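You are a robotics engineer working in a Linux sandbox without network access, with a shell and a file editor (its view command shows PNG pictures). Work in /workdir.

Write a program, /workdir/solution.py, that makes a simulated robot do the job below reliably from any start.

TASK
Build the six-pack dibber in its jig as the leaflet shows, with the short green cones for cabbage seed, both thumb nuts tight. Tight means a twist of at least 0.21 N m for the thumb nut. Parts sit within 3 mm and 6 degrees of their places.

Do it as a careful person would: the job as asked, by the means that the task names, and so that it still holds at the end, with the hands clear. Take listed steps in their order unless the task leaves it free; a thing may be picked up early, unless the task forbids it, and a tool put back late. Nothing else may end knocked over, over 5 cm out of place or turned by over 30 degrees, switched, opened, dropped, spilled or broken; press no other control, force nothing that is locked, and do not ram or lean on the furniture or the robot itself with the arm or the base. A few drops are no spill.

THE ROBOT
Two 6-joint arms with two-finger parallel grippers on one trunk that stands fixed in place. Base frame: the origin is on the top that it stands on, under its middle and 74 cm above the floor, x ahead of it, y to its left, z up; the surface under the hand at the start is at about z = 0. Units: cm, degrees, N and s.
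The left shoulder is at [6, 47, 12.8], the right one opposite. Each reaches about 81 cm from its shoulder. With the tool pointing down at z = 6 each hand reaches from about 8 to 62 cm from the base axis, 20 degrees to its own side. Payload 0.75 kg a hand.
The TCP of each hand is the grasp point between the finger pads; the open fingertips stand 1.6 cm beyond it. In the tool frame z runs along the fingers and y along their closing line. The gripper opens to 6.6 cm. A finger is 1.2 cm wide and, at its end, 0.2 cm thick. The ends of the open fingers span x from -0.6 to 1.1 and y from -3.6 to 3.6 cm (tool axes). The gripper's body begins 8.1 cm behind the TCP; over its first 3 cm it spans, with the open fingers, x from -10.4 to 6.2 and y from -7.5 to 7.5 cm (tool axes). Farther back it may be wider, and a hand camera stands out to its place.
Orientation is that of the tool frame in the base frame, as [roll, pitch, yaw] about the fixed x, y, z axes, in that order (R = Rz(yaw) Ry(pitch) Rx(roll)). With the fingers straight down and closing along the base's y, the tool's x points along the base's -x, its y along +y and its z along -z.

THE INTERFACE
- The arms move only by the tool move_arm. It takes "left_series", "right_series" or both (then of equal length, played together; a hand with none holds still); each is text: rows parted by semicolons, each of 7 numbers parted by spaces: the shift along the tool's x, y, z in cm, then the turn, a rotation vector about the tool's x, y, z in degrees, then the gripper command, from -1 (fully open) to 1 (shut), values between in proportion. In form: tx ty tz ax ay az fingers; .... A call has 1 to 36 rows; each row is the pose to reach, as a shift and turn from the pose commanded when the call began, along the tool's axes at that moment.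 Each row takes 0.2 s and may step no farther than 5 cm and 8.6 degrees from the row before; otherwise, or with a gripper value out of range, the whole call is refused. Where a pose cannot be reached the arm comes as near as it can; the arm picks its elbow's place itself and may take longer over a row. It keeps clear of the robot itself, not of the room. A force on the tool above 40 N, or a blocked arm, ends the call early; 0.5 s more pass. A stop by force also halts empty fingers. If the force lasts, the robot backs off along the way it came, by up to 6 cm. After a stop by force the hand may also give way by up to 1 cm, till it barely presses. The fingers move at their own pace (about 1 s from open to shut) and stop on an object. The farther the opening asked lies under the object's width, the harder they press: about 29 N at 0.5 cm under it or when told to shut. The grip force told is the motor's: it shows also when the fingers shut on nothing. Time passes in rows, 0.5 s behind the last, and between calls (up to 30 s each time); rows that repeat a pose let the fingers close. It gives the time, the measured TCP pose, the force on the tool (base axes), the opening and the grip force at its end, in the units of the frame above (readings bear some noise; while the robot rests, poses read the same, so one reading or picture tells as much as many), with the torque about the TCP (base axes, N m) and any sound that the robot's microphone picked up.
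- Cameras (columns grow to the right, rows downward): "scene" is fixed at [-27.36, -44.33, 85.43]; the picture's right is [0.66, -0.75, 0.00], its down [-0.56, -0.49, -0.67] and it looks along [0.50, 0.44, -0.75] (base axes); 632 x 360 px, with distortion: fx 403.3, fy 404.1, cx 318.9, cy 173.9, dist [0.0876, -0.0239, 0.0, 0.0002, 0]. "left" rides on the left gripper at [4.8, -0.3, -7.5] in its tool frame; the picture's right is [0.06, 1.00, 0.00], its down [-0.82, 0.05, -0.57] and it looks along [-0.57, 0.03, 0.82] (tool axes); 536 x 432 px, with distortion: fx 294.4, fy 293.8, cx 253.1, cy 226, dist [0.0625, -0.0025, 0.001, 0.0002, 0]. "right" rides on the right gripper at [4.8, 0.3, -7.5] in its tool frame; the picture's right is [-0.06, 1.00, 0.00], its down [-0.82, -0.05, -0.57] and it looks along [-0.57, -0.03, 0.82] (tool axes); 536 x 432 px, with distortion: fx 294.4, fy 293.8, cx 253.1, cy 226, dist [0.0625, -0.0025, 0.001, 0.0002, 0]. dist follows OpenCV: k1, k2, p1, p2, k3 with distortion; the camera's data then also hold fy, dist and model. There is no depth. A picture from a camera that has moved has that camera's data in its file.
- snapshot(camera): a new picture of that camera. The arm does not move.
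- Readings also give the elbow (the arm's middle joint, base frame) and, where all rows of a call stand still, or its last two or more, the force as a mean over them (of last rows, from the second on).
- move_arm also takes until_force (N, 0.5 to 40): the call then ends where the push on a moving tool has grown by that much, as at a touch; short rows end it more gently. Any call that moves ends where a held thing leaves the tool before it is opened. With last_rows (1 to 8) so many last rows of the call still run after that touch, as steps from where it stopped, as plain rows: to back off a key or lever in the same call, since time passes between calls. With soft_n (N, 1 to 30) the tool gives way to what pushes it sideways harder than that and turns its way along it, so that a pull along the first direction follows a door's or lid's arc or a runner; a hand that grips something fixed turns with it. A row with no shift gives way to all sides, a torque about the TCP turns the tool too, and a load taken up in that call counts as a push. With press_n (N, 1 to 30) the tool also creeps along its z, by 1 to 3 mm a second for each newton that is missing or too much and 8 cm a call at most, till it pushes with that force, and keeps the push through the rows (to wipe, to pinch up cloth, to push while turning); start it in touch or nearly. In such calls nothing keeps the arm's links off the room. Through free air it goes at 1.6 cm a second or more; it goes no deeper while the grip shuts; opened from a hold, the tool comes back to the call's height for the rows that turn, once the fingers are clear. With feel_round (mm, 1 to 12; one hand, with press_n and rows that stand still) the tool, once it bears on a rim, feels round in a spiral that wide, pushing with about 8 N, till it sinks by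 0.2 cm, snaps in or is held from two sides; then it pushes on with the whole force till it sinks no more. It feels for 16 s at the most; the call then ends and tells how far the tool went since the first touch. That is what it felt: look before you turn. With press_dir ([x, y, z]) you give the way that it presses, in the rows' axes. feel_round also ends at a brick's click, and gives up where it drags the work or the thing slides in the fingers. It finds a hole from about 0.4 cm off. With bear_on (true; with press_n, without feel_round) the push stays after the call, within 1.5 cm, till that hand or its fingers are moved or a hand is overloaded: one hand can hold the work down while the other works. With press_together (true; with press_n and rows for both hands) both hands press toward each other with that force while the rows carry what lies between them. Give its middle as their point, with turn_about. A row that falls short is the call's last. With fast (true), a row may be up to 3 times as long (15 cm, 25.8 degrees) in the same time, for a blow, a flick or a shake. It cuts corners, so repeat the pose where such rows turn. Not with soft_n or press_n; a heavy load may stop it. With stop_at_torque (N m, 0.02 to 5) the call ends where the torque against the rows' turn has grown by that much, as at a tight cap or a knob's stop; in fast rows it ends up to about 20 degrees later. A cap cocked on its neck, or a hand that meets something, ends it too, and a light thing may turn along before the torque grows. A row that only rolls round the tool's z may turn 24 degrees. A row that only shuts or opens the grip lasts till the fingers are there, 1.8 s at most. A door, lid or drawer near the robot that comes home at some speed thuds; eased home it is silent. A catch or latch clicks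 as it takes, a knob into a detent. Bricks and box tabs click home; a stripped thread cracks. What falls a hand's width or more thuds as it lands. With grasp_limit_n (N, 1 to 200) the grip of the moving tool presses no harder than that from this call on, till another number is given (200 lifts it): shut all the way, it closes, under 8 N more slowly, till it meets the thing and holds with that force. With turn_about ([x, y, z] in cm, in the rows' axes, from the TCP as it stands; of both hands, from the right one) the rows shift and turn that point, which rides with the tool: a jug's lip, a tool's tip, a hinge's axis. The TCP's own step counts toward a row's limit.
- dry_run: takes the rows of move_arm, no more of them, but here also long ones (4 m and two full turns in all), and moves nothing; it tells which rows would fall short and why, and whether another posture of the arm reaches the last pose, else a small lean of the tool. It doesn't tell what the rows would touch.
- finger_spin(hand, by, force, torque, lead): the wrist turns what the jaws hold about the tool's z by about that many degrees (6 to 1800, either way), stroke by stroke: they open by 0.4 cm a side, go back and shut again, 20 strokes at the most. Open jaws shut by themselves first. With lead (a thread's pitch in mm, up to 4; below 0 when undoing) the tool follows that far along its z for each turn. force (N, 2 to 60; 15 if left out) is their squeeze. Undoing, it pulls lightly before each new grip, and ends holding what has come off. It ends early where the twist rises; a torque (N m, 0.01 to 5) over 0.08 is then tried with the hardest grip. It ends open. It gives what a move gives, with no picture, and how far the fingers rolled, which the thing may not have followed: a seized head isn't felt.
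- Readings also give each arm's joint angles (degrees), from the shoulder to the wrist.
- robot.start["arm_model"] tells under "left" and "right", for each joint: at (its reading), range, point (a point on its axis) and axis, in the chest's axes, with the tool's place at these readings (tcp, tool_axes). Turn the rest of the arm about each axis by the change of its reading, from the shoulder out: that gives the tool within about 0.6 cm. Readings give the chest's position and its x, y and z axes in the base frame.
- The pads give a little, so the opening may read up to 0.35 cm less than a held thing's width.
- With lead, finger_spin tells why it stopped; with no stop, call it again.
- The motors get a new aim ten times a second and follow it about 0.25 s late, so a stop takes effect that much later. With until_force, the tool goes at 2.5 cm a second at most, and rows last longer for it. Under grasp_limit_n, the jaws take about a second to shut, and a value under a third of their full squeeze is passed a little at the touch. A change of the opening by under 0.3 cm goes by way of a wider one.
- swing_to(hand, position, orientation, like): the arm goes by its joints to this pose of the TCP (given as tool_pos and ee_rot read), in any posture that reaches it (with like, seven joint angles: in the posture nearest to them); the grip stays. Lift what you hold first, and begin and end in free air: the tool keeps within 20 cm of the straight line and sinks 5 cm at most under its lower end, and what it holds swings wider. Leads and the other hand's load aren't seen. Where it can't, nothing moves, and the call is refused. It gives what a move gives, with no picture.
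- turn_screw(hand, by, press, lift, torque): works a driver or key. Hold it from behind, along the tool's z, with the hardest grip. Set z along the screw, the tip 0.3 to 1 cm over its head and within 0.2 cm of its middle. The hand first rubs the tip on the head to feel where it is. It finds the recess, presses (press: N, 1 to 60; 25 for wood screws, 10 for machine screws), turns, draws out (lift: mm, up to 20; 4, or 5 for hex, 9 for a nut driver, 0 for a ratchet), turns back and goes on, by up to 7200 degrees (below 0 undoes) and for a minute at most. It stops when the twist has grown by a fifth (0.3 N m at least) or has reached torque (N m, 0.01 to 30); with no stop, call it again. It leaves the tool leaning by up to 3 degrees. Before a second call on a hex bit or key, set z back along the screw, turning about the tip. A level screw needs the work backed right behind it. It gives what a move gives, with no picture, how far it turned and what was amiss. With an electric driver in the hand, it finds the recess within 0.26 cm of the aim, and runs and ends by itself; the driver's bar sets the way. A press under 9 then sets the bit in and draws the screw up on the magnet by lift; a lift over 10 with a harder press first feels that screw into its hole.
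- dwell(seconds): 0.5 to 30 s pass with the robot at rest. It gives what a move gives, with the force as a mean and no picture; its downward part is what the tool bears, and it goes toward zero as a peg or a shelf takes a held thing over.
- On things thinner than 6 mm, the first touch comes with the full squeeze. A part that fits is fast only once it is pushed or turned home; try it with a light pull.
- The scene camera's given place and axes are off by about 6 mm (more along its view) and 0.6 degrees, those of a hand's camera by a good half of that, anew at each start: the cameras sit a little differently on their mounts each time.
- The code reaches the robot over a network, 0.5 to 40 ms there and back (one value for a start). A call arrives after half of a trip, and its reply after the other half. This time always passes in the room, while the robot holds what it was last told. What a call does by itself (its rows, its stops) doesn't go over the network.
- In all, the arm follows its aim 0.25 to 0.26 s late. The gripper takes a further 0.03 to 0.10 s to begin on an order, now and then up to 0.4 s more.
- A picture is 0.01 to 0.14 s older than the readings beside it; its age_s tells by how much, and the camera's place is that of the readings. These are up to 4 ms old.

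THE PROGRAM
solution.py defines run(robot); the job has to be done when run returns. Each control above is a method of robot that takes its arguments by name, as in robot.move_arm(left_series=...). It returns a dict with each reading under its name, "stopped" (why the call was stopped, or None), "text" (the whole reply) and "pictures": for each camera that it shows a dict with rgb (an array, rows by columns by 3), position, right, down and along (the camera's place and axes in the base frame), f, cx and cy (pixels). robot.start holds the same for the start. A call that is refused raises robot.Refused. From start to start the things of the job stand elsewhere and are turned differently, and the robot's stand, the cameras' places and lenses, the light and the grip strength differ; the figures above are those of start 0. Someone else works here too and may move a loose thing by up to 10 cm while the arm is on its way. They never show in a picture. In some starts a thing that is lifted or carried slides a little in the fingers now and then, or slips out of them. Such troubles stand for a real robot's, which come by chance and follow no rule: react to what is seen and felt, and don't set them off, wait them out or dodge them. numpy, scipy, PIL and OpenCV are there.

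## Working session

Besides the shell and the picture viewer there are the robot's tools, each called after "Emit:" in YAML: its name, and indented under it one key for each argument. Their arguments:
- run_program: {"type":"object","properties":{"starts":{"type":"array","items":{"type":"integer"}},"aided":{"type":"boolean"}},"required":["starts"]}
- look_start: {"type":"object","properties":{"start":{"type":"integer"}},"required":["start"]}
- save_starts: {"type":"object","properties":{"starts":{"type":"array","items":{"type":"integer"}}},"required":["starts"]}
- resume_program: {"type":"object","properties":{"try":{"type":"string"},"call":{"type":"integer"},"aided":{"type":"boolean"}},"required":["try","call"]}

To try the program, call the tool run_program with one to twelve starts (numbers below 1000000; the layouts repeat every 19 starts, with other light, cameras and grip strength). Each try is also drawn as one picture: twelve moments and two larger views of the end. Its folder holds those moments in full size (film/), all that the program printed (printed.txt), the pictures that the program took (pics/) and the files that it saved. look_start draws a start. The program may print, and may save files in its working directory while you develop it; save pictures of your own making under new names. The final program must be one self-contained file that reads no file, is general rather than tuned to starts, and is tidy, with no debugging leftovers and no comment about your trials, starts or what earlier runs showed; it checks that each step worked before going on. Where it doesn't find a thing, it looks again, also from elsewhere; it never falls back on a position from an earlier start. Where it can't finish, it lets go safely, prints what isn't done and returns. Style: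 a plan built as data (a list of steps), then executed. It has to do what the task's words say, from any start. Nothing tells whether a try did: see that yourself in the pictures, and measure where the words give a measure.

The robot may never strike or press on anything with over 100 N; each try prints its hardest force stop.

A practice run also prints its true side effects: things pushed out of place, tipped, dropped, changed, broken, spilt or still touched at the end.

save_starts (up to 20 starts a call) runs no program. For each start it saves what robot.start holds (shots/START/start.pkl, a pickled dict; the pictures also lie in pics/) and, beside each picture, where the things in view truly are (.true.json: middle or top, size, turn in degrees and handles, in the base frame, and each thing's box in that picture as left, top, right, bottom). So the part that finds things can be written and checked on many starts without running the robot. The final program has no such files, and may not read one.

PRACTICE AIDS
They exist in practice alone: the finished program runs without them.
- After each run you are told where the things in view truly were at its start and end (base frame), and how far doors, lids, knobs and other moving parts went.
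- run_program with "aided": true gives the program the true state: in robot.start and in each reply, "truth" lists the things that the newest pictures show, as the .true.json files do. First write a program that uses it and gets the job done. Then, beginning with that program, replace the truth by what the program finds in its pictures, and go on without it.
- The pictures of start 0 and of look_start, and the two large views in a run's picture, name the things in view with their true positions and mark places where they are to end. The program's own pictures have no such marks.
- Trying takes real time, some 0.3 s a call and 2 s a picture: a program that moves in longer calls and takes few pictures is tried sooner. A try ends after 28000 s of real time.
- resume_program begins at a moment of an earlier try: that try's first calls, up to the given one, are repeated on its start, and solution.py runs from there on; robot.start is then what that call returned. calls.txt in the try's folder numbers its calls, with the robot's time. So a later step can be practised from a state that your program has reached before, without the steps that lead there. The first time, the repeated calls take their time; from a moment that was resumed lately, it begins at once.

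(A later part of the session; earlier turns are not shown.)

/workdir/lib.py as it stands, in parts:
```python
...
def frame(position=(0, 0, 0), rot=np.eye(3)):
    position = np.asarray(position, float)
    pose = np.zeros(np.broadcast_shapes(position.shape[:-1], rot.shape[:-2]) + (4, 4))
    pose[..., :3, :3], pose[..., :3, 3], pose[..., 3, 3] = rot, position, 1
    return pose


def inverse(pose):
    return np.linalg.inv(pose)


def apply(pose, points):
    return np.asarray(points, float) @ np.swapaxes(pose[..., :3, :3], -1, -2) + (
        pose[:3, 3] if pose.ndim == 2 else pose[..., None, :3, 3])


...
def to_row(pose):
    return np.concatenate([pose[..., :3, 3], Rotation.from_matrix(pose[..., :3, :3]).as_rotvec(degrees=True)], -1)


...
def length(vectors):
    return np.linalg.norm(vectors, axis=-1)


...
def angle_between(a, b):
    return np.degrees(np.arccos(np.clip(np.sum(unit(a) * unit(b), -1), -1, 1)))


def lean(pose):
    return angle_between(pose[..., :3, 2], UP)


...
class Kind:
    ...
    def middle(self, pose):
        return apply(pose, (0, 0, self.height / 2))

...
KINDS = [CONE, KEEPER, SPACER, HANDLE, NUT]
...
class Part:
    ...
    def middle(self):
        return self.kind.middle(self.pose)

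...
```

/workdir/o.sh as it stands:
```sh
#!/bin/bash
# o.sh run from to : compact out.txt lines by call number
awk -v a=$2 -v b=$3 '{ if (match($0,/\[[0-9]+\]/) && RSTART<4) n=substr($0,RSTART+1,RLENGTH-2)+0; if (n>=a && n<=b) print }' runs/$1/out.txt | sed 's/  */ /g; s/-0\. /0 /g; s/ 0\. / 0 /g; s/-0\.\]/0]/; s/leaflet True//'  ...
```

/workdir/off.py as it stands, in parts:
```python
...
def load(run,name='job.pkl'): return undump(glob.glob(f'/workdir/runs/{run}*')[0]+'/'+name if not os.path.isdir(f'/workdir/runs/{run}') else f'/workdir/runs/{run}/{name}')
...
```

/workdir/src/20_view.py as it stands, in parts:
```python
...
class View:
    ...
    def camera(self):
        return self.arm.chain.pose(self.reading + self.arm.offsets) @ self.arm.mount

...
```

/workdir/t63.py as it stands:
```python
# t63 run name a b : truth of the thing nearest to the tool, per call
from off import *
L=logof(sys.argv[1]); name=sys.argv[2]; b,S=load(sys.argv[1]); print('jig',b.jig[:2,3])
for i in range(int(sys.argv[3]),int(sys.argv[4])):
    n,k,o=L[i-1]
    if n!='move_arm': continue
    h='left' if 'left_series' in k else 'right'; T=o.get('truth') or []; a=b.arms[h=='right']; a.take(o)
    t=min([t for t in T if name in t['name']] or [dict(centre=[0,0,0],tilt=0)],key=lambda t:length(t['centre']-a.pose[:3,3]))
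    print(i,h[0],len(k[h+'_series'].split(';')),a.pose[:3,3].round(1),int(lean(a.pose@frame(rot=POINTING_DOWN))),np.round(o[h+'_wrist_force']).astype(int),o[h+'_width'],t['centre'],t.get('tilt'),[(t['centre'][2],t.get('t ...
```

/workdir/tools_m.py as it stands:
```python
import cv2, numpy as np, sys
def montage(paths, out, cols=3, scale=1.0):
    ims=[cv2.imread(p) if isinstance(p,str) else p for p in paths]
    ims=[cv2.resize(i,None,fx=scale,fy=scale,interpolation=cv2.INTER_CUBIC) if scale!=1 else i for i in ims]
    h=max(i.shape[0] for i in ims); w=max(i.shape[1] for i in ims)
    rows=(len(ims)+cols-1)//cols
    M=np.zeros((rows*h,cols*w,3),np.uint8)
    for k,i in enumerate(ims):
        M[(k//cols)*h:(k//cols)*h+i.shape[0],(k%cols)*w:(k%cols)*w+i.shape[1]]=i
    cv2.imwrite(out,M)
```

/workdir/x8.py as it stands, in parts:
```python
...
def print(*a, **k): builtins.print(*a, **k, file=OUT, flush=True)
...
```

View /workdir/v.png

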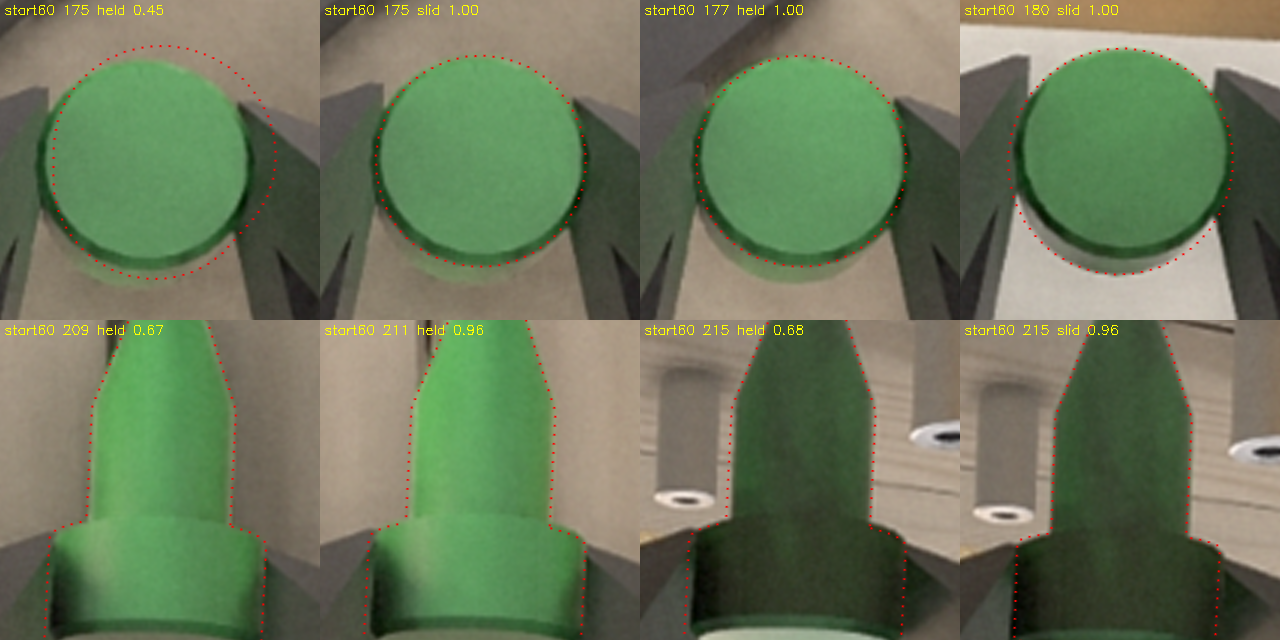

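```bash
cd /workdir; cat > t67.py <<'E'
# true slides in the fingers vs. 'slid' fits
from off import *
import re
names={'short cone':'short cone','keeper plate':'keeper','spacer':'spacer','handle':'handle','thumb nut':'nut'}
for r in sorted(sum([glob.glob('runs/%s_start*'%a) for a in sys.argv[1:]],[])):
    L=pickle.load(open(r+'/log.pkl','rb')); b,S=load(r[5:])
    shots=[s for s in S if s[0] in('held','slid')]
    ref=None; out=[]
    for j,s in enumerate(shots):
        tag,v,k,pose,share,guess,n=s
        T=[t for t in (L[n-1][2].get('truth') or L[n-2][2].get('truth') or []) if names[KINDS[k].name] in t['name']]
        if not T: continue
        tool=v.camera@inverse(v.arm.mount); t=min(T,key=lambda t:length(t['centre']-tool[:3,3]))
        rel=apply(inverse(tool),t['centre']); est=apply(inverse(tool),KINDS[k].middle(pose))
        if tag=='slid':
            m=frame((0,0,KINDS[k].height/2)); d=to_row(inverse(guess@m)@pose@m)
            print(r[5:8],r[-2:],n,KINDS[k].name[-4:],'held %.2f slid %.2f'%(shots[j-1][4],share),d[[0,2,4]].round(1),'lean guess %d fit %d true %s'%(lean(guess),lean(pose),t.get('tilt')),'true-guess',(t['centre']-KINDS[k].middle(guess)).round(1),'true-fit',(t['centre']-KINDS[k].middle(pose)).round(1),'grip',int(angle_between(-tool[:3,2],guess[:3,2])))
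E
python3 t67.py 025 029 | sed 's/  */ /g'
```

```text
025 26 153 cone held 0.53 slid 1.00 [ 0.3 -0.2 -10.3] lean guess 0 fit 10 true 0 true-guess [-0.5 0.4 0.1] true-fit [-0.8 0.5 0.3] grip 4
025 26 283 cone held 0.62 slid 1.00 [-0. -0.3 -0.2] lean guess 0 fit 0 true 1 true-guess [ 0. 0.3 -0.2] true-fit [-0. 0.3 0.1] grip 45
025 26 313 late held 0.61 slid 0.99 [ 0.4 -0.2 0.6] lean guess 0 fit 0 true 0 true-guess [ 0.3 0.4 -0.1] true-fit [0.5 0. 0.1] grip 0
025 26 378 acer held 0.75 slid 0.85 [-0.2 0. 4.1] lean guess 0 fit 4 true 1 true-guess [0.4 0.8 0.1] true-fit [0.4 0.7 0. ] grip 19
025 26 415 ndle held 0.66 slid 1.00 [ 0.1 -0.4 0.3] lean guess 0 fit 0 true 1 true-guess [ 0. 0.3 -0.3] true-fit [0. 0.2 0.1] grip 0
025 26 421 ndle held 0.99 slid 0.98 [-0.1 0. 1.2] lean guess 0 fit 0 true 0 true-guess [0.1 0.2 0.1] true-fit [0.1 0.3 0. ] grip 0
025 26 430 ndle held 0.56 slid 0.82 [ 0. -0. 5.3] lean guess 0 fit 5 true 5 true-guess [0. 0.2 0.1] true-fit [0. 0.2 0.1] grip 1
025 26 432 ndle held 1.00 slid 1.00 [ 0. -0. 0.6] lean guess 0 fit 0 true 0 true-guess [0. 0.2 0.1] true-fit [0. 0.2 0.1] grip 6
025 26 437 ndle held 0.99 slid 1.00 [-0. 0. 1.2] lean guess 0 fit 0 true 0 true-guess [0. 0.2 0.1] true-fit [0. 0.2 0.1] grip 7
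025 26 446 ndle held 0.98 slid 0.99 [ 0. -0. 1.2] lean guess 0 fit 0 true 1 true-guess [0.1 0.2 0.1] true-fit [0.1 0.2 0.1] grip 8
025 26 452 ndle held 0.67 slid 0.95 [ 0. -0. 4.3] lean guess 0 fit 3 true 4 true-guess [-0. 0.2 0.1] true-fit [-0. 0.1 0.1] grip 9
025 26 454 ndle held 0.99 slid 1.00 [ 0. -0. 1.3] lean guess 0 fit 1 true 1 true-guess [0. 0.1 0.1] true-fit [0. 0.1 0.1] grip 14
025 26 458 ndle held 0.99 slid 0.99 [-0. 0. 1.1] lean guess 1 fit 0 true 1 true-guess [0. 0.2 0.1] true-fit [0. 0.2 0.1] grip 15
025 28 200 cone held 0.75 slid 0.99 [ 0. -0.3 2.6] lean guess 0 fit 2 true 0 true-guess [ 0. 0.4 -0.2] true-fit [0. 0.4 0.1] grip 34
025 28 238 late held 0.98 slid 0.98 [ 0.1 -0. -0.4] lean guess 0 fit 0 true 1 true-guess [0. 0.4 0. ] true-fit [0. 0.5 0.1] grip 4
025 28 379 ndle held 1.00 slid 1.00 [ 0.2 -0. -0.6] lean guess 1 fit 0 true 1 true-guess [ 0.1 0.3 -0. ] true-fit [0.1 0.5 0. ] grip 14
025 28 419 ndle held 0.58 slid 0.99 [-0.1 0. -4.5] lean guess 0 fit 4 true 5 true-guess [0.1 0.5 0.1] true-fit [0.1 0.5 0.1] grip 15
025 28 430 ndle held 0.95 slid 0.93 [-0. 0. 1.5] lean guess 0 fit 1 true 1 true-guess [0.1 0.5 0.1] true-fit [0.1 0.5 0. ] grip 20
025 29 85 cone held 0.85 slid 1.00 [-0. -0.2 3.1] lean guess 0 fit 3 true 1 true-guess [-0.2 -0.1 -0.1] true-fit [-0.2 -0.1 0.1] grip 25
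025 29 137 cone held 0.68 slid 0.73 [-0. 0. 2.3] lean guess 0 fit 2 true 1 true-guess [-0.1 -0.1 0.1] true-fit [-0.2 -0.1 0.1] grip 29
025 29 304 late held 0.49 slid 1.00 [ 0.1 -0. 3.1] lean guess 0 fit 3 true 177 true-guess [-0.1 -0. 0.1] true-fit [-0.2 -0.2 0.1] grip 9
025 29 359 late held 0.96 slid 0.98 [ 0.1 0. -0. ] lean guess 0 fit 0 true 179 true-guess [-0.2 -0. 0.1] true-fit [-0.2 -0.1 0.1] grip 6
025 29 366 late held 0.94 slid 0.98 [0. 0. 0.8] lean guess 1 fit 0 true 179 true-guess [-0.3 -0.1 0.1] true-fit [-0.3 -0.1 0.1] grip 6
025 29 372 late held 0.96 slid 0.96 [-0. 0. 0.7] lean guess 1 fit 0 true 179 true-guess [-0.2 -0.1 0.1] true-fit [-0.2 -0.1 0.1] grip 6
025 29 377 late held 0.91 slid 0.96 [0. 0. 1.] lean guess 1 fit 0 true 179 true-guess [-0.2 -0.1 0.1] true-fit [-0.2 -0.1 0.1] grip 5
025 29 384 late held 0.96 slid 0.96 [-0. 0. 0.6] lean guess 0 fit 0 true 179 true-guess [-0.2 -0.1 0.1] true-fit [-0.2 -0.1 0.1] grip 4
025 29 393 late held 0.91 slid 0.96 [0. 0. 0.8] lean guess 1 fit 0 true 179 true-guess [-0.2 -0.1 0.1] true-fit [-0.2 -0.1 0.1] grip 3
025 29 403 late held 0.96 slid 0.96 [0. 0. 0.8] lean guess 1 fit 0 true 179 true-guess [-0.2 -0.1 0.1] true-fit [-0.2 -0.2 0.1] grip 2
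025 29 446 late held 0.96 slid 0.98 [0. 0. 0.9] lean guess 1 fit 0 true 179 true-guess [-0.2 -0.1 0.2] true-fit [-0.2 -0.2 0.1] grip 2
025 29 457 late held 0.92 slid 0.98 [0. 0. 0.9] lean guess 1 fit 0 true 179 true-guess [-0.2 -0.1 0.1] true-fit [-0.2 -0.2 0.1] grip 1
025 29 692 late held 0.44 slid 0.96 [0.3 0.2 8.1] lean guess 0 fit 8 true 172 true-guess [-0.1 0.1 0.3] true-fit [-0.2 -0.2 0.1] grip 0
025 29 715 late held 0.95 slid 0.95 [0. 0. 0.6] lean guess 0 fit 0 true 180 true-guess [-0.2 -0.2 0.1] true-fit [-0.2 -0.2 0.1] grip 8
025 29 728 late held 0.97 slid 0.98 [0. 0. 0.5] lean guess 0 fit 0 true 180 true-guess [-0.2 -0.2 0.1] true-fit [-0.2 -0.2 0.1] grip 8
025 29 730 late held 0.36 slid 0.87 [-0. 0. -4.] lean guess 0 fit 3 true 176 true-guess [-0.3 -0.2 0.1] true-fit [-0.3 -0.2 0.1] grip 9
025 29 741 late held 0.96 slid 0.97 [-0. 0. 0.5] lean guess 0 fit 0 true 179 true-guess [-0.3 -0.2 0.1] true-fit [-0.3 -0.2 0.1] grip 5
025 29 755 late held 0.87 slid 0.96 [-0. -0. 0.8] lean guess 1 fit 0 true 179 true-guess [-0.2 -0.2 0.1] true-fit [-0.2 -0.2 0.1] grip 6
025 29 762 late held 0.89 slid 0.98 [-0. -0. 0.9] lean guess 1 fit 0 true 179 true-guess [-0.2 -0.2 0.1] true-fit [-0.2 -0.2 0.1] grip 6
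025 29 770 late held 0.94 slid 0.96 [0. 0. 0.8] lean guess 0 fit 0 true 179 true-guess [-0.3 -0.2 0.1] true-fit [-0.3 -0.2 0.1] grip 7
025 29 778 late held 0.95 slid 0.96 [ 0. -0. 0.6] lean guess 0 fit 0 true 179 true-guess [-0.2 -0.2 0.1] true-fit [-0.2 -0.2 0.1] grip 8
025 29 786 late held 0.56 slid 0.97 [-0. -0. 2.1] lean guess 0 fit 1 true 178 true-guess [-0.2 -0.2 0.1] true-fit [-0.2 -0.2 0.1] grip 8
025 29 796 late held 0.94 slid 0.94 [ 0. -0. 0.6] lean guess 0 fit 0 true 179 true-guess [-0.2 -0.2 0.1] true-fit [-0.2 -0.2 0.1] grip 11
025 29 804 late held 0.92 slid 0.95 [-0. 0. 0.6] lean guess 0 fit 0 true 179 true-guess [-0.2 -0.2 0.1] true-fit [-0.2 -0.2 0.1] grip 11
025 29 814 late held 0.91 slid 0.96 [ 0. -0. 0.7] lean guess 1 fit 0 true 179 true-guess [-0.2 -0.2 0.1] true-fit [-0.2 -0.2 0.1] grip 12
025 29 824 late held 0.87 slid 0.96 [ 0. -0. 0.7] lean guess 0 fit 0 true 179 true-guess [-0.2 -0.2 0.1] true-fit [-0.2 -0.2 0.1] grip 12
025 29 829 late held 0.86 slid 0.98 [-0. -0. 0.9] lean guess 1 fit 0 true 179 true-guess [-0.2 -0.2 0.1] true-fit [-0.2 -0.2 0.1] grip 13
025 29 836 late held 0.86 slid 0.96 [ 0. -0. 0.7] lean guess 0 fit 0 true 179 true-guess [-0.2 -0.2 0.1] true-fit [-0.2 -0.2 0.1] grip 14
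025 29 913 late held 0.75 slid 1.00 [0. 0.3 1.4] lean guess 0 fit 2 true 177 true-guess [-0.1 -0.1 0.4] true-fit [-0.2 -0.1 0.1] grip 14
025 29 930 late held 0.35 slid 1.00 [ 0.1 0. -4.9] lean guess 0 fit 5 true 175 true-guess [-0.2 -0. 0.2] true-fit [-0.2 -0.1 0.1] grip 13
025 31 276 late held 0.86 slid 0.96 [ 0.2 -0.1 -0.9] lean guess 1 fit 1 true 1 true-guess [ 0.1 -0.3 0. ] true-fit [ 0.2 -0.1 0.2] grip 4
025 31 786 ndle held 0.80 slid 0.89 [ 0.4 -0.2 0.4] lean guess 0 fit 0 true 0 true-guess [-0. -0.1 0. ] true-fit [-0. -0.5 0.2] grip 4
025 31 809 ndle held 0.83 slid 0.96 [ 0.4 -0.2 1.1] lean guess 0 fit 0 true 0 true-guess [ 0.2 -0.1 0. ] true-fit [ 0.2 -0.5 0.2] grip 4
025 31 823 ndle held 0.97 slid 0.97 [0. 0. 0.6] lean guess 1 fit 0 true 1 true-guess [ 0.2 -0.5 0.2] true-fit [ 0.2 -0.5 0.2] grip 6
025 31 837 ndle held 0.95 slid 0.97 [ 0.1 -0. 1. ] lean guess 0 fit 0 true 1 true-guess [ 0.2 -0.4 0.2] true-fit [ 0.2 -0.5 0.2] grip 6
025 31 850 ndle held 0.95 slid 0.96 [0. 0. 1.2] lean guess 1 fit 1 true 1 true-guess [ 0.2 -0.5 0.2] true-fit [ 0.2 -0.5 0.2] grip 7
025 31 863 ndle held 0.95 slid 0.96 [-0.1 0. 1. ] lean guess 0 fit 0 true 1 true-guess [ 0.2 -0.5 0.2] true-fit [ 0.2 -0.5 0.2] grip 8
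025 31 873 ndle held 0.93 slid 0.97 [ 0.1 -0. 1.2] lean guess 0 fit 0 true 0 true-guess [ 0.2 -0.5 0.2] true-fit [ 0.2 -0.6 0.2] grip 9
025 31 883 ndle held 0.98 slid 0.99 [-0. 0. 1.5] lean guess 1 fit 1 true 1 true-guess [ 0.1 -0.6 0.2] true-fit [ 0.1 -0.6 0.2] grip 11
025 31 897 ndle held 0.99 slid 0.98 [-0.1 0. 1.1] lean guess 1 fit 0 true 1 true-guess [ 0.2 -0.6 0.2] true-fit [ 0.2 -0.5 0.2] grip 12
025 31 904 ndle held 0.94 slid 0.99 [-0.1 0. 1.1] lean guess 1 fit 0 true 1 true-guess [ 0.2 -0.6 0.2] true-fit [ 0.2 -0.5 0.2] grip 13
025 31 906 ndle held 0.99 slid 1.00 [-0. 0. -0.7] lean guess 0 fit 0 true 1 true-guess [ 0.2 -0.5 0.1] true-fit [ 0.2 -0.4 0.1] grip 14
025 31 911 ndle held 0.99 slid 0.99 [ 0.1 -0. 1.2] lean guess 1 fit 0 true 1 true-guess [ 0.2 -0.4 0.1] true-fit [ 0.2 -0.5 0.2] grip 14
025 31 922 ndle held 0.98 slid 0.99 [-0.1 0. 0.8] lean guess 0 fit 0 true 1 true-guess [ 0.2 -0.6 0.2] true-fit [ 0.2 -0.5 0.2] grip 15
025 31 924 ndle held 0.99 slid 1.00 [-0. -0. -0.6] lean guess 0 fit 0 true 1 true-guess [ 0.2 -0.5 0.2] true-fit [ 0.2 -0.5 0.2] grip 16
025 31 936 ndle held 0.99 slid 0.99 [0. 0. 1.2] lean guess 1 fit 0 true 0 true-guess [ 0.2 -0.5 0.2] true-fit [ 0.2 -0.5 0.2] grip 15
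025 31 938 ndle held 0.99 slid 0.99 [-0. 0. -0.8] lean guess 0 fit 0 true 1 true-guess [ 0.2 -0.5 0.2] true-fit [ 0.2 -0.5 0.2] grip 16
025 31 945 ndle held 0.99 slid 1.00 [ 0. -0. 1.4] lean guess 1 fit 0 true 1 true-guess [ 0.2 -0.5 0.2] true-fit [ 0.2 -0.5 0.2] grip 16
025 31 954 ndle held 0.99 slid 0.99 [-0. 0. 0.8] lean guess 0 fit 0 true 1 true-guess [ 0.2 -0.5 0.2] true-fit [ 0.2 -0.5 0.2] grip 17
025 31 956 ndle held 0.99 slid 1.00 [ 0. 0. -1.3] lean guess 0 fit 1 true 1 true-guess [ 0.2 -0.5 0.1] true-fit [ 0.2 -0.5 0.1] grip 18
025 31 963 ndle held 0.99 slid 1.00 [ 0.1 -0. 1.1] lean guess 1 fit 1 true 1 true-guess [ 0.2 -0.4 0.1] true-fit [ 0.2 -0.5 0.1] grip 16
025 31 977 ndle held 0.99 slid 0.99 [-0.1 0. 1. ] lean guess 0 fit 0 true 1 true-guess [ 0.3 -0.6 0.2] true-fit [ 0.3 -0.5 0.2] grip 17
025 31 1019 ndle held 0.94 slid 0.99 [ 0.3 -0.1 1.2] lean guess 1 fit 0 true 1 true-guess [ 0.2 -0.3 0.1] true-fit [ 0.2 -0.5 0.2] grip 9
025 31 1033 ndle held 1.00 slid 0.99 [0.1 0. 1.1] lean guess 0 fit 0 true 0 true-guess [ 0.2 -0.5 0.2] true-fit [ 0.2 -0.5 0.2] grip 11
025 31 1047 ndle held 0.99 slid 1.00 [0. 0. 1.] lean guess 1 fit 1 true 1 true-guess [ 0.2 -0.5 0.2] true-fit [ 0.2 -0.5 0.2] grip 12
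025 31 1049 ndle held 0.98 slid 0.99 [ 0. 0. -0.8] lean guess 0 fit 0 true 1 true-guess [ 0.2 -0.5 0.2] true-fit [ 0.2 -0.6 0.2] grip 13
025 31 1058 ndle held 0.99 slid 1.00 [0. 0. 1.3] lean guess 1 fit 0 true 1 true-guess [ 0.2 -0.5 0.2] true-fit [ 0.2 -0.5 0.2] grip 12
025 31 1060 ndle held 0.84 slid 1.00 [-0.1 0. -2.1] lean guess 0 fit 2 true 2 true-guess [ 0.1 -0.5 0.2] true-fit [ 0.1 -0.5 0.1] grip 13
025 31 1066 ndle held 0.97 slid 0.99 [0. 0. 1.2] lean guess 1 fit 0 true 1 true-guess [ 0.1 -0.4 0.2] true-fit [ 0.1 -0.5 0.2] grip 11
025 31 1075 ndle held 0.99 slid 0.99 [ 0. -0. 1.] lean guess 0 fit 0 true 0 true-guess [ 0.2 -0.5 0.2] true-fit [ 0.2 -0.5 0.2] grip 12
025 31 1082 ndle held 0.99 slid 0.99 [-0. -0. 1.2] lean guess 1 fit 0 true 1 true-guess [ 0.2 -0.6 0.2] true-fit [ 0.2 -0.6 0.2] grip 13
025 31 1084 ndle held 0.88 slid 0.99 [-0.1 0. -1.8] lean guess 0 fit 1 true 2 true-guess [ 0.2 -0.6 0.1] true-fit [ 0.2 -0.5 0.1] grip 15
025 31 1092 ndle held 0.98 slid 1.00 [ 0. -0. 1.] lean guess 1 fit 0 true 1 true-guess [ 0.2 -0.5 0.1] true-fit [ 0.2 -0.5 0.1] grip 13
025 31 1100 ndle held 0.99 slid 1.00 [-0. -0. 1.1] lean guess 1 fit 0 true 0 true-guess [ 0.2 -0.6 0.2] true-fit [ 0.2 -0.6 0.2] grip 14
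025 31 1102 ndle held 1.00 slid 1.00 [-0. 0. -0.7] lean guess 0 fit 0 true 1 true-guess [ 0.2 -0.5 0.2] true-fit [ 0.2 -0.5 0.2] grip 15
025 31 1107 ndle held 0.99 slid 1.00 [0.1 0. 1.3] lean guess 1 fit 0 true 1 true-guess [ 0.2 -0.5 0.2] true-fit [ 0.2 -0.6 0.2] grip 14
025 31 1109 ndle held 0.86 slid 0.99 [-0.1 0. -1.9] lean guess 0 fit 1 true 1 true-guess [ 0.2 -0.6 0.2] true-fit [ 0.2 -0.5 0.2] grip 16
025 31 1114 ndle held 0.99 slid 0.99 [ 0. -0. 1.] lean guess 1 fit 0 true 1 true-guess [ 0.2 -0.5 0.2] true-fit [ 0.2 -0.5 0.2] grip 14
025 31 1116 ndle held 0.99 slid 1.00 [-0. 0. -0.9] lean guess 0 fit 1 true 1 true-guess [ 0.2 -0.6 0.2] true-fit [ 0.2 -0.6 0.2] grip 15
025 31 1123 ndle held 0.99 slid 1.00 [ 0.1 -0. 1.2] lean guess 0 fit 0 true 1 true-guess [ 0.2 -0.5 0.2] true-fit [ 0.2 -0.6 0.2] grip 14
025 31 1125 ndle held 0.79 slid 1.00 [-0.1 0. -2.4] lean guess 0 fit 1 true 2 true-guess [ 0.2 -0.6 0.1] true-fit [ 0.2 -0.5 0.1] grip 15
025 31 1132 ndle held 0.99 slid 0.99 [ 0.1 -0. 1.3] lean guess 1 fit 1 true 1 true-guess [ 0.2 -0.4 0.1] true-fit [ 0.2 -0.5 0.2] grip 13
025 31 1134 ndle held 0.96 slid 1.00 [-0.1 0. -1.2] lean guess 0 fit 0 true 1 true-guess [ 0.2 -0.6 0.2] true-fit [ 0.2 -0.5 0.2] grip 14
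025 31 1140 ndle held 0.97 slid 0.99 [ 0. -0. 1.1] lean guess 0 fit 0 true 1 true-guess [ 0.2 -0.5 0.2] true-fit [ 0.2 -0.5 0.2] grip 13
025 31 1142 ndle held 0.97 slid 0.99 [-0. 0. -1.2] lean guess 0 fit 1 true 2 true-guess [ 0.2 -0.5 0.1] true-fit [ 0.2 -0.5 0.1] grip 14
025 31 1148 ndle held 0.99 slid 0.98 [ 0.1 -0. 0.9] lean guess 1 fit 1 true 1 true-guess [ 0.2 -0.5 0.2] true-fit [ 0.2 -0.6 0.2] grip 13
025 31 1162 ndle held 0.99 slid 1.00 [-0.1 0. 1.5] lean guess 1 fit 0 true 1 true-guess [ 0.2 -0.6 0.2] true-fit [ 0.2 -0.6 0.1] grip 13
025 31 1213 ndle held 0.56 slid 0.96 [ 0.6 -0.2 5.5] lean guess 0 fit 5 true 5 true-guess [0.2 0. 0.1] true-fit [ 0.2 -0.6 0.3] grip 4
025 31 1215 ndle held 1.00 slid 0.99 [ 0. -0. 0.4] lean guess 0 fit 0 true 0 true-guess [ 0.2 -0.6 0.2] true-fit [ 0.2 -0.6 0.3] grip 10
025 31 1219 ndle held 0.98 slid 0.99 [-0. 0. 0.8] lean guess 0 fit 0 true 1 true-guess [ 0.2 -0.5 0.2] true-fit [ 0.2 -0.5 0.2] grip 10
025 31 1227 ndle held 0.97 slid 0.99 [ 0. -0. 1.] lean guess 0 fit 0 true 1 true-guess [ 0.2 -0.6 0.2] true-fit [ 0.2 -0.6 0.2] grip 11
025 31 1238 ndle held 0.99 slid 0.98 [-0. -0. 0.8] lean guess 0 fit 0 true 0 true-guess [ 0.2 -0.6 0.2] true-fit [ 0.2 -0.6 0.2] grip 12
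025 31 1244 ndle held 0.97 slid 0.98 [-0. 0. 0.8] lean guess 0 fit 0 true 1 true-guess [ 0.2 -0.5 0.2] true-fit [ 0.2 -0.5 0.2] grip 13
025 31 1252 ndle held 1.00 slid 1.00 [ 0. -0. 0.8] lean guess 0 fit 0 true 1 true-guess [ 0.2 -0.6 0.2] true-fit [ 0.2 -0.6 0.2] grip 14
025 31 1259 ndle held 0.97 slid 0.99 [0.1 0.2 2.4] lean guess 1 fit 2 true 1 true-guess [ 0.2 -0.5 0.2] true-fit [ 0.2 -0.6 0. ] grip 15
025 31 1268 ndle held 0.82 slid 1.00 [-0.1 -0.2 0.4] lean guess 0 fit 0 true 0 true-guess [ 0.2 -0.6 0. ] true-fit [ 0.2 -0.5 0.2] grip 17
025 31 1273 ndle held 0.32 slid 1.00 [-0. 0. -3.2] lean guess 0 fit 3 true 4 true-guess [ 0.2 -0.6 0.2] true-fit [ 0.2 -0.6 0.2] grip 17
025 31 1275 ndle held 0.99 slid 1.00 [-0.1 0. -0.5] lean guess 0 fit 0 true 1 true-guess [ 0.2 -0.5 0.2] true-fit [ 0.2 -0.5 0.2] grip 14
025 36 153 cone held 0.45 slid 0.70 [ 0.3 -0.3 -3. ] lean guess 0 fit 3 true 0 true-guess [ 0.1 -0.6 0. ] true-fit [-0.1 -0.6 0.3] grip 4
025 36 311 acer held 0.00 slid 0.29 [ -0.1 0. -11.6] lean guess 0 fit 11 true 0 true-guess [-0.5 -0.5 0.2] true-fit [-0.5 -0.4 0.2] grip 44
025 36 337 acer held 0.00 slid 0.51 [-0.2 0.1 -8.7] lean guess 0 fit 8 true 0 true-guess [-0.6 -0.2 0.1] true-fit [-0.7 -0.1 0. ] grip 45
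025 36 361 acer held 0.00 slid 0.37 [ -0.2 0. -15.8] lean guess 0 fit 16 true 0 true-guess [-0. -0.6 0.2] true-fit [ 0.2 -0.6 0.1] grip 45
025 36 383 acer held 0.00 slid 0.38 [ 0.2 0. -3.4] lean guess 0 fit 3 true 0 true-guess [ 0. -0.8 0.1] true-fit [-0.1 -0.7 0.1] grip 45
025 36 405 acer held 0.00 slid 0.35 [-0.1 -0.1 -6.7] lean guess 0 fit 6 true 0 true-guess [ 0.1 -0.5 0.1] true-fit [ 0.2 -0.5 0.2] grip 45
025 36 429 acer held 0.00 slid 0.32 [ -0.3 0.1 -11.9] lean guess 0 fit 11 true 0 true-guess [-0.4 -0.3 0.2] true-fit [-0.3 -0. 0.1] grip 45
025 36 519 ndle held 0.95 slid 0.99 [ 0.1 -0.1 1. ] lean guess 1 fit 0 true 1 true-guess [-0.2 -0.5 0. ] true-fit [-0.2 -0.4 0.1] grip 9
025 36 526 ndle held 1.00 slid 1.00 [ 0. 0. -0.7] lean guess 0 fit 1 true 2 true-guess [-0.2 -0.4 0.1] true-fit [-0.2 -0.4 0.1] grip 11
025 37 108 cone held 0.47 slid 0.94 [ 0.6 -0.3 -8.6] lean guess 0 fit 8 true 1 true-guess [-0.3 0.2 0.2] true-fit [-0.9 0.2 0.5] grip 4
025 39 123 cone held 0.45 slid 0.91 [ 0.4 -0.3 -6.4] lean guess 0 fit 6 true 1 true-guess [ 0.8 -0.3 0.1] true-fit [ 0.4 -0.3 0.3] grip 4
025 39 220 cone held 0.87 slid 0.93 [0.1 0.2 6.4] lean guess 76 fit 82 true 79 true-guess [ 0.5 0.1 -0.2] true-fit [ 0.3 -0. -0.1] grip 75
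025 39 375 ndle held 0.53 slid 0.82 [ 0.2 -0.1 5.1] lean guess 0 fit 4 true 5 true-guess [ 0.2 -0.1 0. ] true-fit [ 0.2 -0.3 0.1] grip 0
025 39 385 ndle held 0.97 slid 0.97 [0.1 0. 0.9] lean guess 0 fit 0 true 0 true-guess [ 0.2 -0.1 0.1] true-fit [ 0.2 -0.2 0.1] grip 5
025 39 398 ndle held 0.73 slid 0.86 [ 0.1 -0. 2.3] lean guess 0 fit 2 true 2 true-guess [ 0.3 -0.2 0. ] true-fit [ 0.3 -0.3 0.1] grip 5
025 40 216 cone held 0.58 slid 1.00 [ 0.1 0.1 -0.7] lean guess 0 fit 1 true 1 true-guess [-0.4 -0.1 0.2] true-fit [-0.4 -0. 0.1] grip 45
025 40 275 late held 0.52 slid 0.99 [-0.1 -0.1 -4.7] lean guess 0 fit 5 true 5 true-guess [-0.3 -0.1 0. ] true-fit [-0.2 -0.1 0.1] grip 9
025 40 285 late held 0.58 slid 0.88 [0. 0.1 3.8] lean guess 0 fit 3 true 4 true-guess [-0.3 0. 0.3] true-fit [-0.3 0. 0.1] grip 14
025 40 445 ndle held 0.99 slid 0.99 [-0.1 0.2 1.2] lean guess 0 fit 0 true 1 true-guess [-0.3 -0.2 0.2] true-fit [-0.3 -0.1 0.1] grip 0
025 40 452 ndle held 0.99 slid 0.99 [-0. 0. 1.1] lean guess 0 fit 0 true 0 true-guess [-0.3 -0.2 0. ] true-fit [-0.3 -0.1 0. ] grip 1
025 40 458 ndle held 0.99 slid 1.00 [0.1 0. 1.3] lean guess 0 fit 0 true 0 true-guess [-0.3 -0.1 0. ] true-fit [-0.3 -0.2 0. ] grip 2
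025 40 510 nut held 0.75 slid 0.92 [-0. -0.4 -3.7] lean guess 0 fit 3 true 0 true-guess [-0.3 0.2 -0.3] true-fit [-0.3 0.2 0.1] grip 0
025 41 83 cone held 0.60 slid 0.97 [ 0.1 -0.7 2.2] lean guess 0 fit 2 true 1 true-guess [ 0.1 -0.1 -0.5] true-fit [0. 0. 0.2] grip 0
025 41 192 cone held 0.51 slid 1.00 [-0.1 -0.2 0.9] lean guess 0 fit 0 true 1 true-guess [ 0. -0.1 -0. ] true-fit [ 0.1 -0. 0.2] grip 45
025 42 354 acer held 0.74 slid 0.93 [ 0.3 -0.2 -5.2] lean guess 0 fit 5 true 6 true-guess [ 0.3 -0.1 0. ] true-fit [-0. -0.4 0.2] grip 24
025 42 418 ndle held 0.61 slid 0.79 [ 0.3 -0.1 2.6] lean guess 0 fit 2 true 2 true-guess [0.2 0.1 0. ] true-fit [ 0.2 -0.3 0.1] grip 9
025 42 431 ndle held 0.78 slid 0.83 [ 0.1 0. -0.2] lean guess 0 fit 0 true 0 true-guess [ 0.2 -0.2 0. ] true-fit [ 0.2 -0.3 0. ] grip 12
025 42 474 nut held 0.51 slid 0.65 [ 0.1 0.2 -17.7] lean guess 0 fit 17 true 1 true-guess [ 0.2 -0.2 0.1] true-fit [ 0.2 -0. -0.1] grip 19
025 42 508 nut held 0.50 slid 0.66 [ 0.2 0.3 -24.2] lean guess 0 fit 24 true 1 true-guess [ 0.2 -0.2 0. ] true-fit [ 0.2 0. -0.3] grip 19
025 42 539 nut held 0.54 slid 0.67 [ 0.2 0.3 -23.5] lean guess 0 fit 24 true 1 true-guess [ 0.2 -0.3 0. ] true-fit [ 0.2 -0.1 -0.3] grip 19
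025 43 269 late held 0.75 slid 1.00 [ 0.2 -0.1 0.3] lean guess 0 fit 0 true 0 true-guess [-0.2 -0.3 0. ] true-fit [-0.2 -0. 0.1] grip 9
025 43 293 late held 0.64 slid 0.95 [-0.1 0. -3.3] lean guess 0 fit 3 true 3 true-guess [-0.1 0. 0.2] true-fit [-0.1 -0.1 0.2] grip 9
025 43 308 late held 0.71 slid 0.93 [-0.1 0. -2. ] lean guess 0 fit 1 true 2 true-guess [-0.2 0. 0.1] true-fit [-0.2 -0. 0.1] grip 13
025 43 461 ndle held 0.56 slid 0.95 [ 0.4 -0.5 0.6] lean guess 0 fit 0 true 0 true-guess [-0.3 -0.1 -0.3] true-fit [-0.3 -0.4 0.1] grip 10
025 43 468 ndle held 0.94 slid 0.96 [-0. 0. 1.2] lean guess 0 fit 0 true 0 true-guess [-0.2 -0.4 0.1] true-fit [-0.2 -0.4 0.1] grip 10
025 43 473 ndle held 0.92 slid 0.95 [ 0.1 -0. 1.6] lean guess 1 fit 0 true 0 true-guess [-0.3 -0.5 0.1] true-fit [-0.3 -0.5 0.1] grip 11
025 43 477 ndle held 0.95 slid 0.97 [-0. 0. 1.2] lean guess 0 fit 0 true 1 true-guess [-0.3 -0.5 0.1] true-fit [-0.3 -0.4 0.1] grip 13
025 43 482 ndle held 0.93 slid 0.96 [0. 0. 1.5] lean guess 0 fit 0 true 1 true-guess [-0.2 -0.4 0.2] true-fit [-0.2 -0.5 0.1] grip 14
025 43 491 ndle held 0.84 slid 0.97 [ 0. -0.1 1.1] lean guess 0 fit 0 true 1 true-guess [-0.2 -0.5 0.1] true-fit [-0.2 -0.6 0.1] grip 16
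025 43 504 ndle held 0.91 slid 0.93 [ 0. -0. 0.5] lean guess 0 fit 0 true 0 true-guess [-0.2 -0.5 0.2] true-fit [-0.2 -0.5 0.2] grip 17
029 56 105 cone held 0.49 slid 1.00 [ 0.2 -0.3 1. ] lean guess 0 fit 1 true 2 true-guess [-0.3 0.2 0.1] true-fit [-0.5 0.2 0.4] grip 4
029 56 237 cone held 0.20 slid 0.56 [-0.4 0.6 5.1] lean guess 78 fit 74 true 77 true-guess [-0.5 1. -0. ] true-fit [-0.4 0.3 0.2] grip 75
029 56 239 cone held 0.78 slid 0.99 [ 0. 0.2 -4.6] lean guess 74 fit 78 true 77 true-guess [-0.5 0.3 0.1] true-fit [-0.4 0.1 0.1] grip 69
029 56 366 ndle held 0.00 slid 0.99 [0. 0. 0.3] lean guess 0 fit 0 true 0 true-guess [0.1 0.2 0. ] true-fit [ 0.1 0.2 -0. ] grip 29
029 59 149 cone held 0.74 slid 0.91 [-0.2 0.3 1.9] lean guess 0 fit 1 true 0 true-guess [-0.3 0.1 -0. ] true-fit [-0.1 0.1 -0.3] grip 24
029 60 175 cone held 0.45 slid 1.00 [-0.6 -0.5 12.4] lean guess 0 fit 12 true 1 true-guess [ 0.1 -0. -0. ] true-fit [-0.3 -0.4 0.4] grip 44
029 60 180 cone held 1.00 slid 1.00 [0.1 0.6 5.6] lean guess 0 fit 5 true 13 true-guess [0.6 0. 0.6] true-fit [ 0.4 0.1 -0. ] grip 32
029 60 215 cone held 0.68 slid 0.96 [ 0.5 -0.3 5.3] lean guess 0 fit 5 true 3 true-guess [-0.2 -0.2 0. ] true-fit [0.3 0. 0.3] grip 54
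029 61 333 nut held 0.56 slid 0.63 [ 0.1 0.2 -6.7] lean guess 0 fit 7 true 0 true-guess [ 0.4 -0.3 0.2] true-fit [ 0.4 -0.2 -0. ] grip 26
029 61 336 nut held 0.44 slid 0.59 [-0. 0.3 3.9] lean guess 0 fit 3 true 0 true-guess [ 0.4 -0. -0. ] true-fit [ 0.4 -0. -0.3] grip 26
029 62 174 cone held 0.78 slid 1.00 [-0. -0.2 2.3] lean guess 0 fit 1 true 1 true-guess [-0.3 -0.2 -0.1] true-fit [-0.2 -0.2 0.2] grip 29
029 62 247 acer held 0.75 slid 0.76 [ 0.1 -0.1 -0.4] lean guess 0 fit 0 true 0 true-guess [-0.5 -0.3 0.1] true-fit [-0.5 -0.3 0.2] grip 0
029 62 278 acer held 0.97 slid 1.00 [ 0.3 -0.5 -2.6] lean guess 0 fit 2 true 1 true-guess [-0.2 -0.1 -0.2] true-fit [-0.3 0.1 0.3] grip 14
029 63 329 nut held 0.66 slid 0.70 [ 0. 0. -3.7] lean guess 0 fit 4 true 1 true-guess [-0.1 0. 0. ] true-fit [-0.1 0. 0. ] grip 12
029 65 263 acer held 0.73 slid 0.74 [ 0.1 -0.2 -0.1] lean guess 0 fit 0 true 0 true-guess [-0.8 -0.3 0.1] true-fit [-0.9 -0.3 0.3] grip 0
029 65 315 ndle held 0.64 slid 0.76 [-0.2 0.1 6. ] lean guess 6 fit 0 true 1 true-guess [-0.5 -0.1 -0. ] true-fit [-0.5 0. -0.1] grip 5
029 65 639 nut held 0.48 slid 0.74 [ 0.2 -0.7 3.1] lean guess 0 fit 3 true 180 true-guess [-0.7 -0.4 0.1] true-fit [-0.5 -0.4 0.8] grip 12
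029 65 687 nut held 0.53 slid 0.79 [ 0.2 -0.5 3. ] lean guess 0 fit 2 true 179 true-guess [-0.6 -0.4 0.4] true-fit [-0.4 -0.4 0.9] grip 12
029 66 151 cone held 0.71 slid 1.00 [ 0.1 -0.1 2.6] lean guess 0 fit 3 true 2 true-guess [0.2 0.5 0.1] true-fit [0.1 0.5 0.2] grip 34
029 66 275 acer held 0.76 slid 1.00 [-0. -0.3 -0.7] lean guess 0 fit 0 true 1 true-guess [0. 0.4 0.2] true-fit [0. 0.4 0.5] grip 35
029 66 308 ndle held 0.53 slid 0.79 [ 0. -0.3 7. ] lean guess 0 fit 7 true 7 true-guess [-0. 0.6 -0.2] true-fit [0. 0.6 0. ] grip 8
```

```bash
cd /workdir; W=150 ./o.sh 029_start59 214 300 | grep -v "plate \|placed"; python3 t63.py 029_start59 "keeper" 216 226;  python3 t63.py 029_start59 "keeper" 240 247; python3 t63.py 029_start59 "keeper" 263 270;  W=150 ./o.sh 029_start59 860 925; W=150 ./o.sh 029_start58 180 206 | head -12
```

```text
 before 0.99 [ 0.09 -0.06 0 0. 0 -0.2 ]
 before 1.0 [-0.02 -0.03 0 0. 0 -0.25]
 [222] move_arm: stopped in row 1 (right hand): the force on the tool passed its limit at 40 N (the readings are from after the stop); the commanded p
 [237] parts  block [28.09 16.89] [('spacer', 28.0, -28.7, 1.9, 0), ('spacer', 11.6, -21.4, 1.9, 0), ('handle', 37.2, -48.3, 0.9, 0), ('thumb ', 21.2,
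 before 0.96 [ 0.17 -0.09 0 0. 0 -0.06]
 before 0.99 [ 0.05 -0.01 0 0. 0 0.02]
 [246] the hand met something
 stuck 0.22 [ 0.02 0.06 7.15 0.14 -4.55 -0.39]
 [260] parts  block [28.09 16.89] [('spacer', 28.0, -28.7, 1.9, 0), ('spacer', 11.6, -21.4, 1.9, 0), ('handle', 37.2, -48.3, 0.9, 0), ('thumb ', 21.2,
 before 0.98 [ 0.13 -0.05 0 0. 0 -0.16]
 before 0.9 [ 0.06 -0.08 0 0. 0 0.05]
 [268] the hand met something
 [282] parts  block [28.09 16.89] [('spacer', 28.0, -28.7, 1.9, 0), ('spacer', 11.6, -21.4, 1.9, 0), ('handle', 37.2, -48.3, 0.9, 0), ('thumb ', 21.2,
 before 0.98 [ 0.07 -0.04 0 0. 0 -0.17]
 before 0.98 [ 0.06 -0.03 0 0. 0 0. ]
 held 1.0 [ 0.04 -0.13 0.12 -0.19 -0.12 -0.7 ]
 held 1.0 [-0.03 0 0.01 -0.13 -0.11 0.07]
 held 1.0 [-0.05 0 0. 0.15 -0.29 0.11]
 held 1.0 [-0.01 0 -0.09 0.38 -2.76 0.02]
jig [ 30.45 -10.03]
217 r 14 [ 22.5 -37.9   8.6] 10 [6 4 0] 6.58 [21.8, -41.4, 0.6] 0 [] 
219 r 7 [ 22.5 -38.7   3.9] 10 [0 1 4] 6.58 [21.8, -41.4, 0.6] 0 [] 
221 r 5 [ 22.5 -39.    1.9] 10 [-8 -1 31] 6.46 [21.8, -41.4, 0.6] 0 [] 
222 r 2 [ 22.6 -39.    1.9] 10 [2 1 0] 6.12 [21.7, -41.4, 0.6] 0 [] right hand): the force on the to
223 r 2 [ 22.6 -39.    1.9] 10 [3 0 2] 6.58 [21.7, -41.4, 0.6] 0 [] 
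224 r 9 [ 22.9 -38.8   8.4] 9 [ 1  1 -6] 6.6 [21.7, -41.4, 0.6] 0 [] 
jig [ 30.45 -10.03]
241 r 15 [ 22.2 -38.7   8.5] 5 [1 0 4] 6.6 [21.7, -41.4, 0.6] 0 [] 
243 r 7 [ 22.3 -39.    3.9] 5 [-1  0  4] 6.6 [21.7, -41.4, 0.6] 0 [] 
244 r 3 [ 22.7 -38.9   4.3] 4 [ 1  0 -4] 6.6 [21.7, -41.4, 0.6] 0 [] 
246 r 5 [ 22.6 -39.    3.1] 4 [0 1 4] 6.6 [21.7, -41.4, 0.6] 0 [] 
jig [ 30.45 -10.03]
264 r 14 [ 22.4 -38.5   8.8] 4 [5 4 0] 6.6 [21.7, -41.4, 0.6] 0 [] 
266 r 7 [ 22.4 -38.9   3.9] 5 [0 1 4] 6.6 [21.7, -41.4, 0.6] 0 [] 
268 r 5 [ 22.3 -38.9   3.8] 5 [0 1 4] 6.6 [21.7, -41.4, 0.6] 0 [] 
269 r 2 [ 22.3 -38.8   3.7] 5 [ 0 -1  4] 6.6 [21.7, -41.4, 0.6] 0 [] 
 [861] turn 34 0.33 w 3.01 z 13.90 idle -0.02
 [865] turn 40 0.41 w 3.06 z 13.90 idle -0.02
 [869] turn 45 0.33 w 3.08 z 13.90 idle -0.02
 [873] turn 50 0.14 w 3.01 z 13.90 idle -0.02
 [877] turn 55 0.22 w 2.99 z 13.90 idle -0.02
 [881] turn 60 0.28 w 2.99 z 13.90 idle -0.02
 [885] turn 65 -0.02 w 2.83 z 13.90 idle -0.02
 [886] the thumb nut has left the grip
 placed 0.85 [-0.16 0.04 -0.69 -0.09 -0.76 0 ]
 [899] parts  block [28.09 16.89] []
Setback in 'tighten the second thumb nut': the thumb nut has left the grip
[899] thumb nut [30.42 -2.63 14.86] 0 right tilt 0 cost 330.0 seat 1 
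 before 0.78 [ 0.11 0.11 0 0 0. 0 ]
 before 0.86 [-0.03 -0.03 0 0 0. 0 ]
 [915] turn 6 0.45 w 3.04 z 13.96 idle 0.02
[917] thumb nut [ 30.35 -17.36 14.8 ] 0 right tilt 0 cost 315.0 seat 0 
 before 0.74 [ 0.13 0.14 0 0 0. 0 ]
 before 0.84 [-0.05 -0.02 0 0 0. 0 ]
 [190] move_arm: stopped in row 6 (right hand): the held thing left the tool; the commanded pose is now the measured one []
 [190] stopped in row 6 (right hand): the held thing left the tool; the commanded pose is now the measured one
 placed 0.11 [ 0.03 0.32 0.15 -0.42 0 0 ]
 [205] parts  block [27.52 22.14] [('keeper', 47.4, -29.2, 0.6, 0), ('spacer', 17.3, -2.3, 2.0, 0), ('spacer', 12.4, -15.2, 1.9, 0), ('handle', 37.5, 
Setback in 'set the six short green cones in the plate': stopped in row 6 (right hand): the held thing left the tool; the commanded pose is now the me
[205] short cone [ 31.18 -11.29 6.45] 76 right tilt -25 cost 0.8 seat 4 
 before 0.91 [ 0.04 0.04 -0.16 -0.05 0.06 0 ]
 before 0.97 [ 0.11 -0.01 -0.06 0.32 1.47 0 ]
 held 0.97 [-0.29 0.03 0 0. 0 0 ]
 held 0.93 [-0.02 0 0 0. 0 0 ]
 held 0.94 [-0.01 0.02 0 0 0 0 ]
```

```bash
cd /workdir; cat t62.py; cat t60.py; cat x10.py; cat > t68.py <<'E'
# list nut truths that are not upright, per review
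from off import *
for r in sorted(glob.glob('runs/028_start*'))+['runs/029_start65']:
    L=pickle.load(open(r+'/log.pkl','rb')); b,S=load(r[5:]); seen=set()
    for s in S:
        if s[0]!='review': continue
        n=s[3]
        for i in range(max(n-16,0),n):
            for t in L[i][2].get('truth') or []:
                key=(tuple(np.round(t['centre'][:2])),t.get('tilt',0)//10)
                if 'nut' in t['name'] and (t.get('tilt',0)>5 or 1<t['centre'][2]<14) and key not in seen: seen.add(key); print(r[5:],n,t['centre'],t.get('tilt'))
E
python3 t68.py
```

```text
from off import *
import time
b,S=load(sys.argv[1]); k=KINDS[int(sys.argv[2])]
import off
if os.environ.get('D'): off.DEBUG=True
for s in S:
    if s[0]!='review' or not int(sys.argv[3])<=s[3]<=int(sys.argv[4]): continue
    t=time.time(); known=[Part(KINDS[i],p) for i,p,seat in s[2] if KINDS[i] is not k or seat is not None]
    solids=b.hiding()+[x for i,p,seat in s[2] if seat is not None for x in Part(KINDS[i],p).solids()]
    f=seek(s[1],k,Chart((-24,-58),(72,58)),solids,known)
    print(sys.argv[1],s[3],len(s[1]),[(p.middle.round(1).tolist(),int(lean(p.pose)),int(heading(p.pose[:3,2] if k.is_round else p.pose[:3,0]))) for p in f],'%.0fs'%(time.time()-t))
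# crops round a point from the review views of a run
from off import *
b,S=load(sys.argv[1]); P=np.array(eval(sys.argv[2]),float); lo=int(sys.argv[3]); ims=[]; seen=set()
R=float(os.environ.get('R',5))
for s in S:
    if s[0]!='review' or s[3]<lo: continue
    for v in s[1]:
        if id(v) in seen or not v.shows(P[None],v.camera,b.hiding())[0]: continue
        seen.add(id(v)); d=length(v.camera[:3,3]-P); c=v.pixels(P,v.camera); h=R*294/d
        M=np.array([[h/75,0,c[0]-h],[0,h/75,c[1]-h]]); im=cv2.warpAffine(v.rgb,M,(150,150),flags=cv2.WARP_INVERSE_MAP|cv2.INTER_CUBIC)[...,::-1].copy()
        cv2.putText(im,'%d d%d'%(s[3],d),(2,12),0,.4,(0,0,255),1); ims.append(im)
ims=ims[:24]; ims+=[0*ims[0]]*(-len(ims)%8)
cv2.imwrite('v.png',np.vstack([np.hstack(ims[i:i+8]) for i in range(0,len(ims),8)]))
_put = Hand.put; DROPS = {}; WANT = {"short cone": 2, "keeper plate": 1, "spacer": 1, "handle": 2, "thumb nut": 1}
def xput(self, goal):
    global RNG
    name, arm = self.kind.name, self.arm
    if not DROPS: RNG = np.random.default_rng(int(abs(self.bench.jig[:2, 3].sum()) * 1e4))
    if goal.seat is None or DROPS.get(name, 0) >= WANT[name]: return _put(self, goal)
    DROPS[name] = DROPS.get(name, 0) + 1
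    above = arm.chain.joints(self.tool_for(goal.pose @ self.best_turn(goal)[0], goal.hover))
    for other in self.bench.arms:
        if other is not arm and abs(other.joints - PARKED).max() > 12: self.bench.drive(other, PARKED)
    load = self.kind.spheres()
    knots = [arm.joints] + route(arm.chain, arm.joints, raised(above, 3), np.r_[hand_spheres(arm.opening), np.c_[apply(self.held, load[:, :3]), load[:, 3]]], self.bench.obstacles(self.part))
    path = np.vstack([np.linspace(a, b, int(abs(b - a).max() / 2) + 2) for a, b in zip(knots, knots[1:])])
    arm.follow(path[:int(len(path) * RNG.uniform(0.15, 1))][::-3][::-1])
    arm.set_fingers(arm.opening + 1); arm.set_fingers(0)
    print("DROPPED", name, arm.pose[:3, 3])
    raise Setback("dropped on purpose")
Hand.put = xput
_search = Bench.search
def xsearch(self, part, spot):
    k = part.kind; _search(self, part, spot); T = {}
    for n, _, o in TAP.log[-40:]:
        if n == "snapshot" or o.get("truth"):
            for t in o.get("truth") or []:
                if t["name"].endswith(k.name.split()[-1]) and t["name"] not in ("dibber plate", "long cone"): T[tuple(np.round(t["centre"]))] = (t["centre"], t.get("tilt"))
    near = sorted(T.values(), key=lambda t: length(np.array(t[0]) - spot))
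    print("SEARCHED", k.name, "truth", [t for t in near if 5 < (t[1] or 0) or abs(t[0][2] - k.height / 2) > 0.3 and t[0][2] != 4.7][:3] or near[:1], "found", [(p.middle.round(1).tolist(), int(lean(p.pose))) for p in self.loose(k) if lean(p.pose) > 0 or k.count < 6], "missing", [m.name for m in KINDS if self.missing(m)])
Bench.search = xsearch
028_start44 637 [26.7, 20.5, 0.9] 180
028_start44 678 [28.2, 20.7, 0.9] 180
028_start45 598 [49.1, -4.9, 1.2] 34
028_start45 677 [38.4, -15.4, 13.5] 0
028_start46 733 [31.0, -16.3, 13.0] 1
028_start48 728 [10.8, -2.1, 1.1] 15
028_start53 642 [36.5, 19.0, 13.4] 1
028_start53 642 [36.6, 31.8, 1.7] 93
028_start55 629 [32.7, -13.8, 7.9] 3
029_start65 621 [42.4, -2.6, 0.9] 180
029_start65 656 [43.0, -2.2, 4.4] 179
029_start65 656 [42.8, -2.3, 1.3] 180
029_start65 703 [41.8, -3.9, 19.4] 180
```

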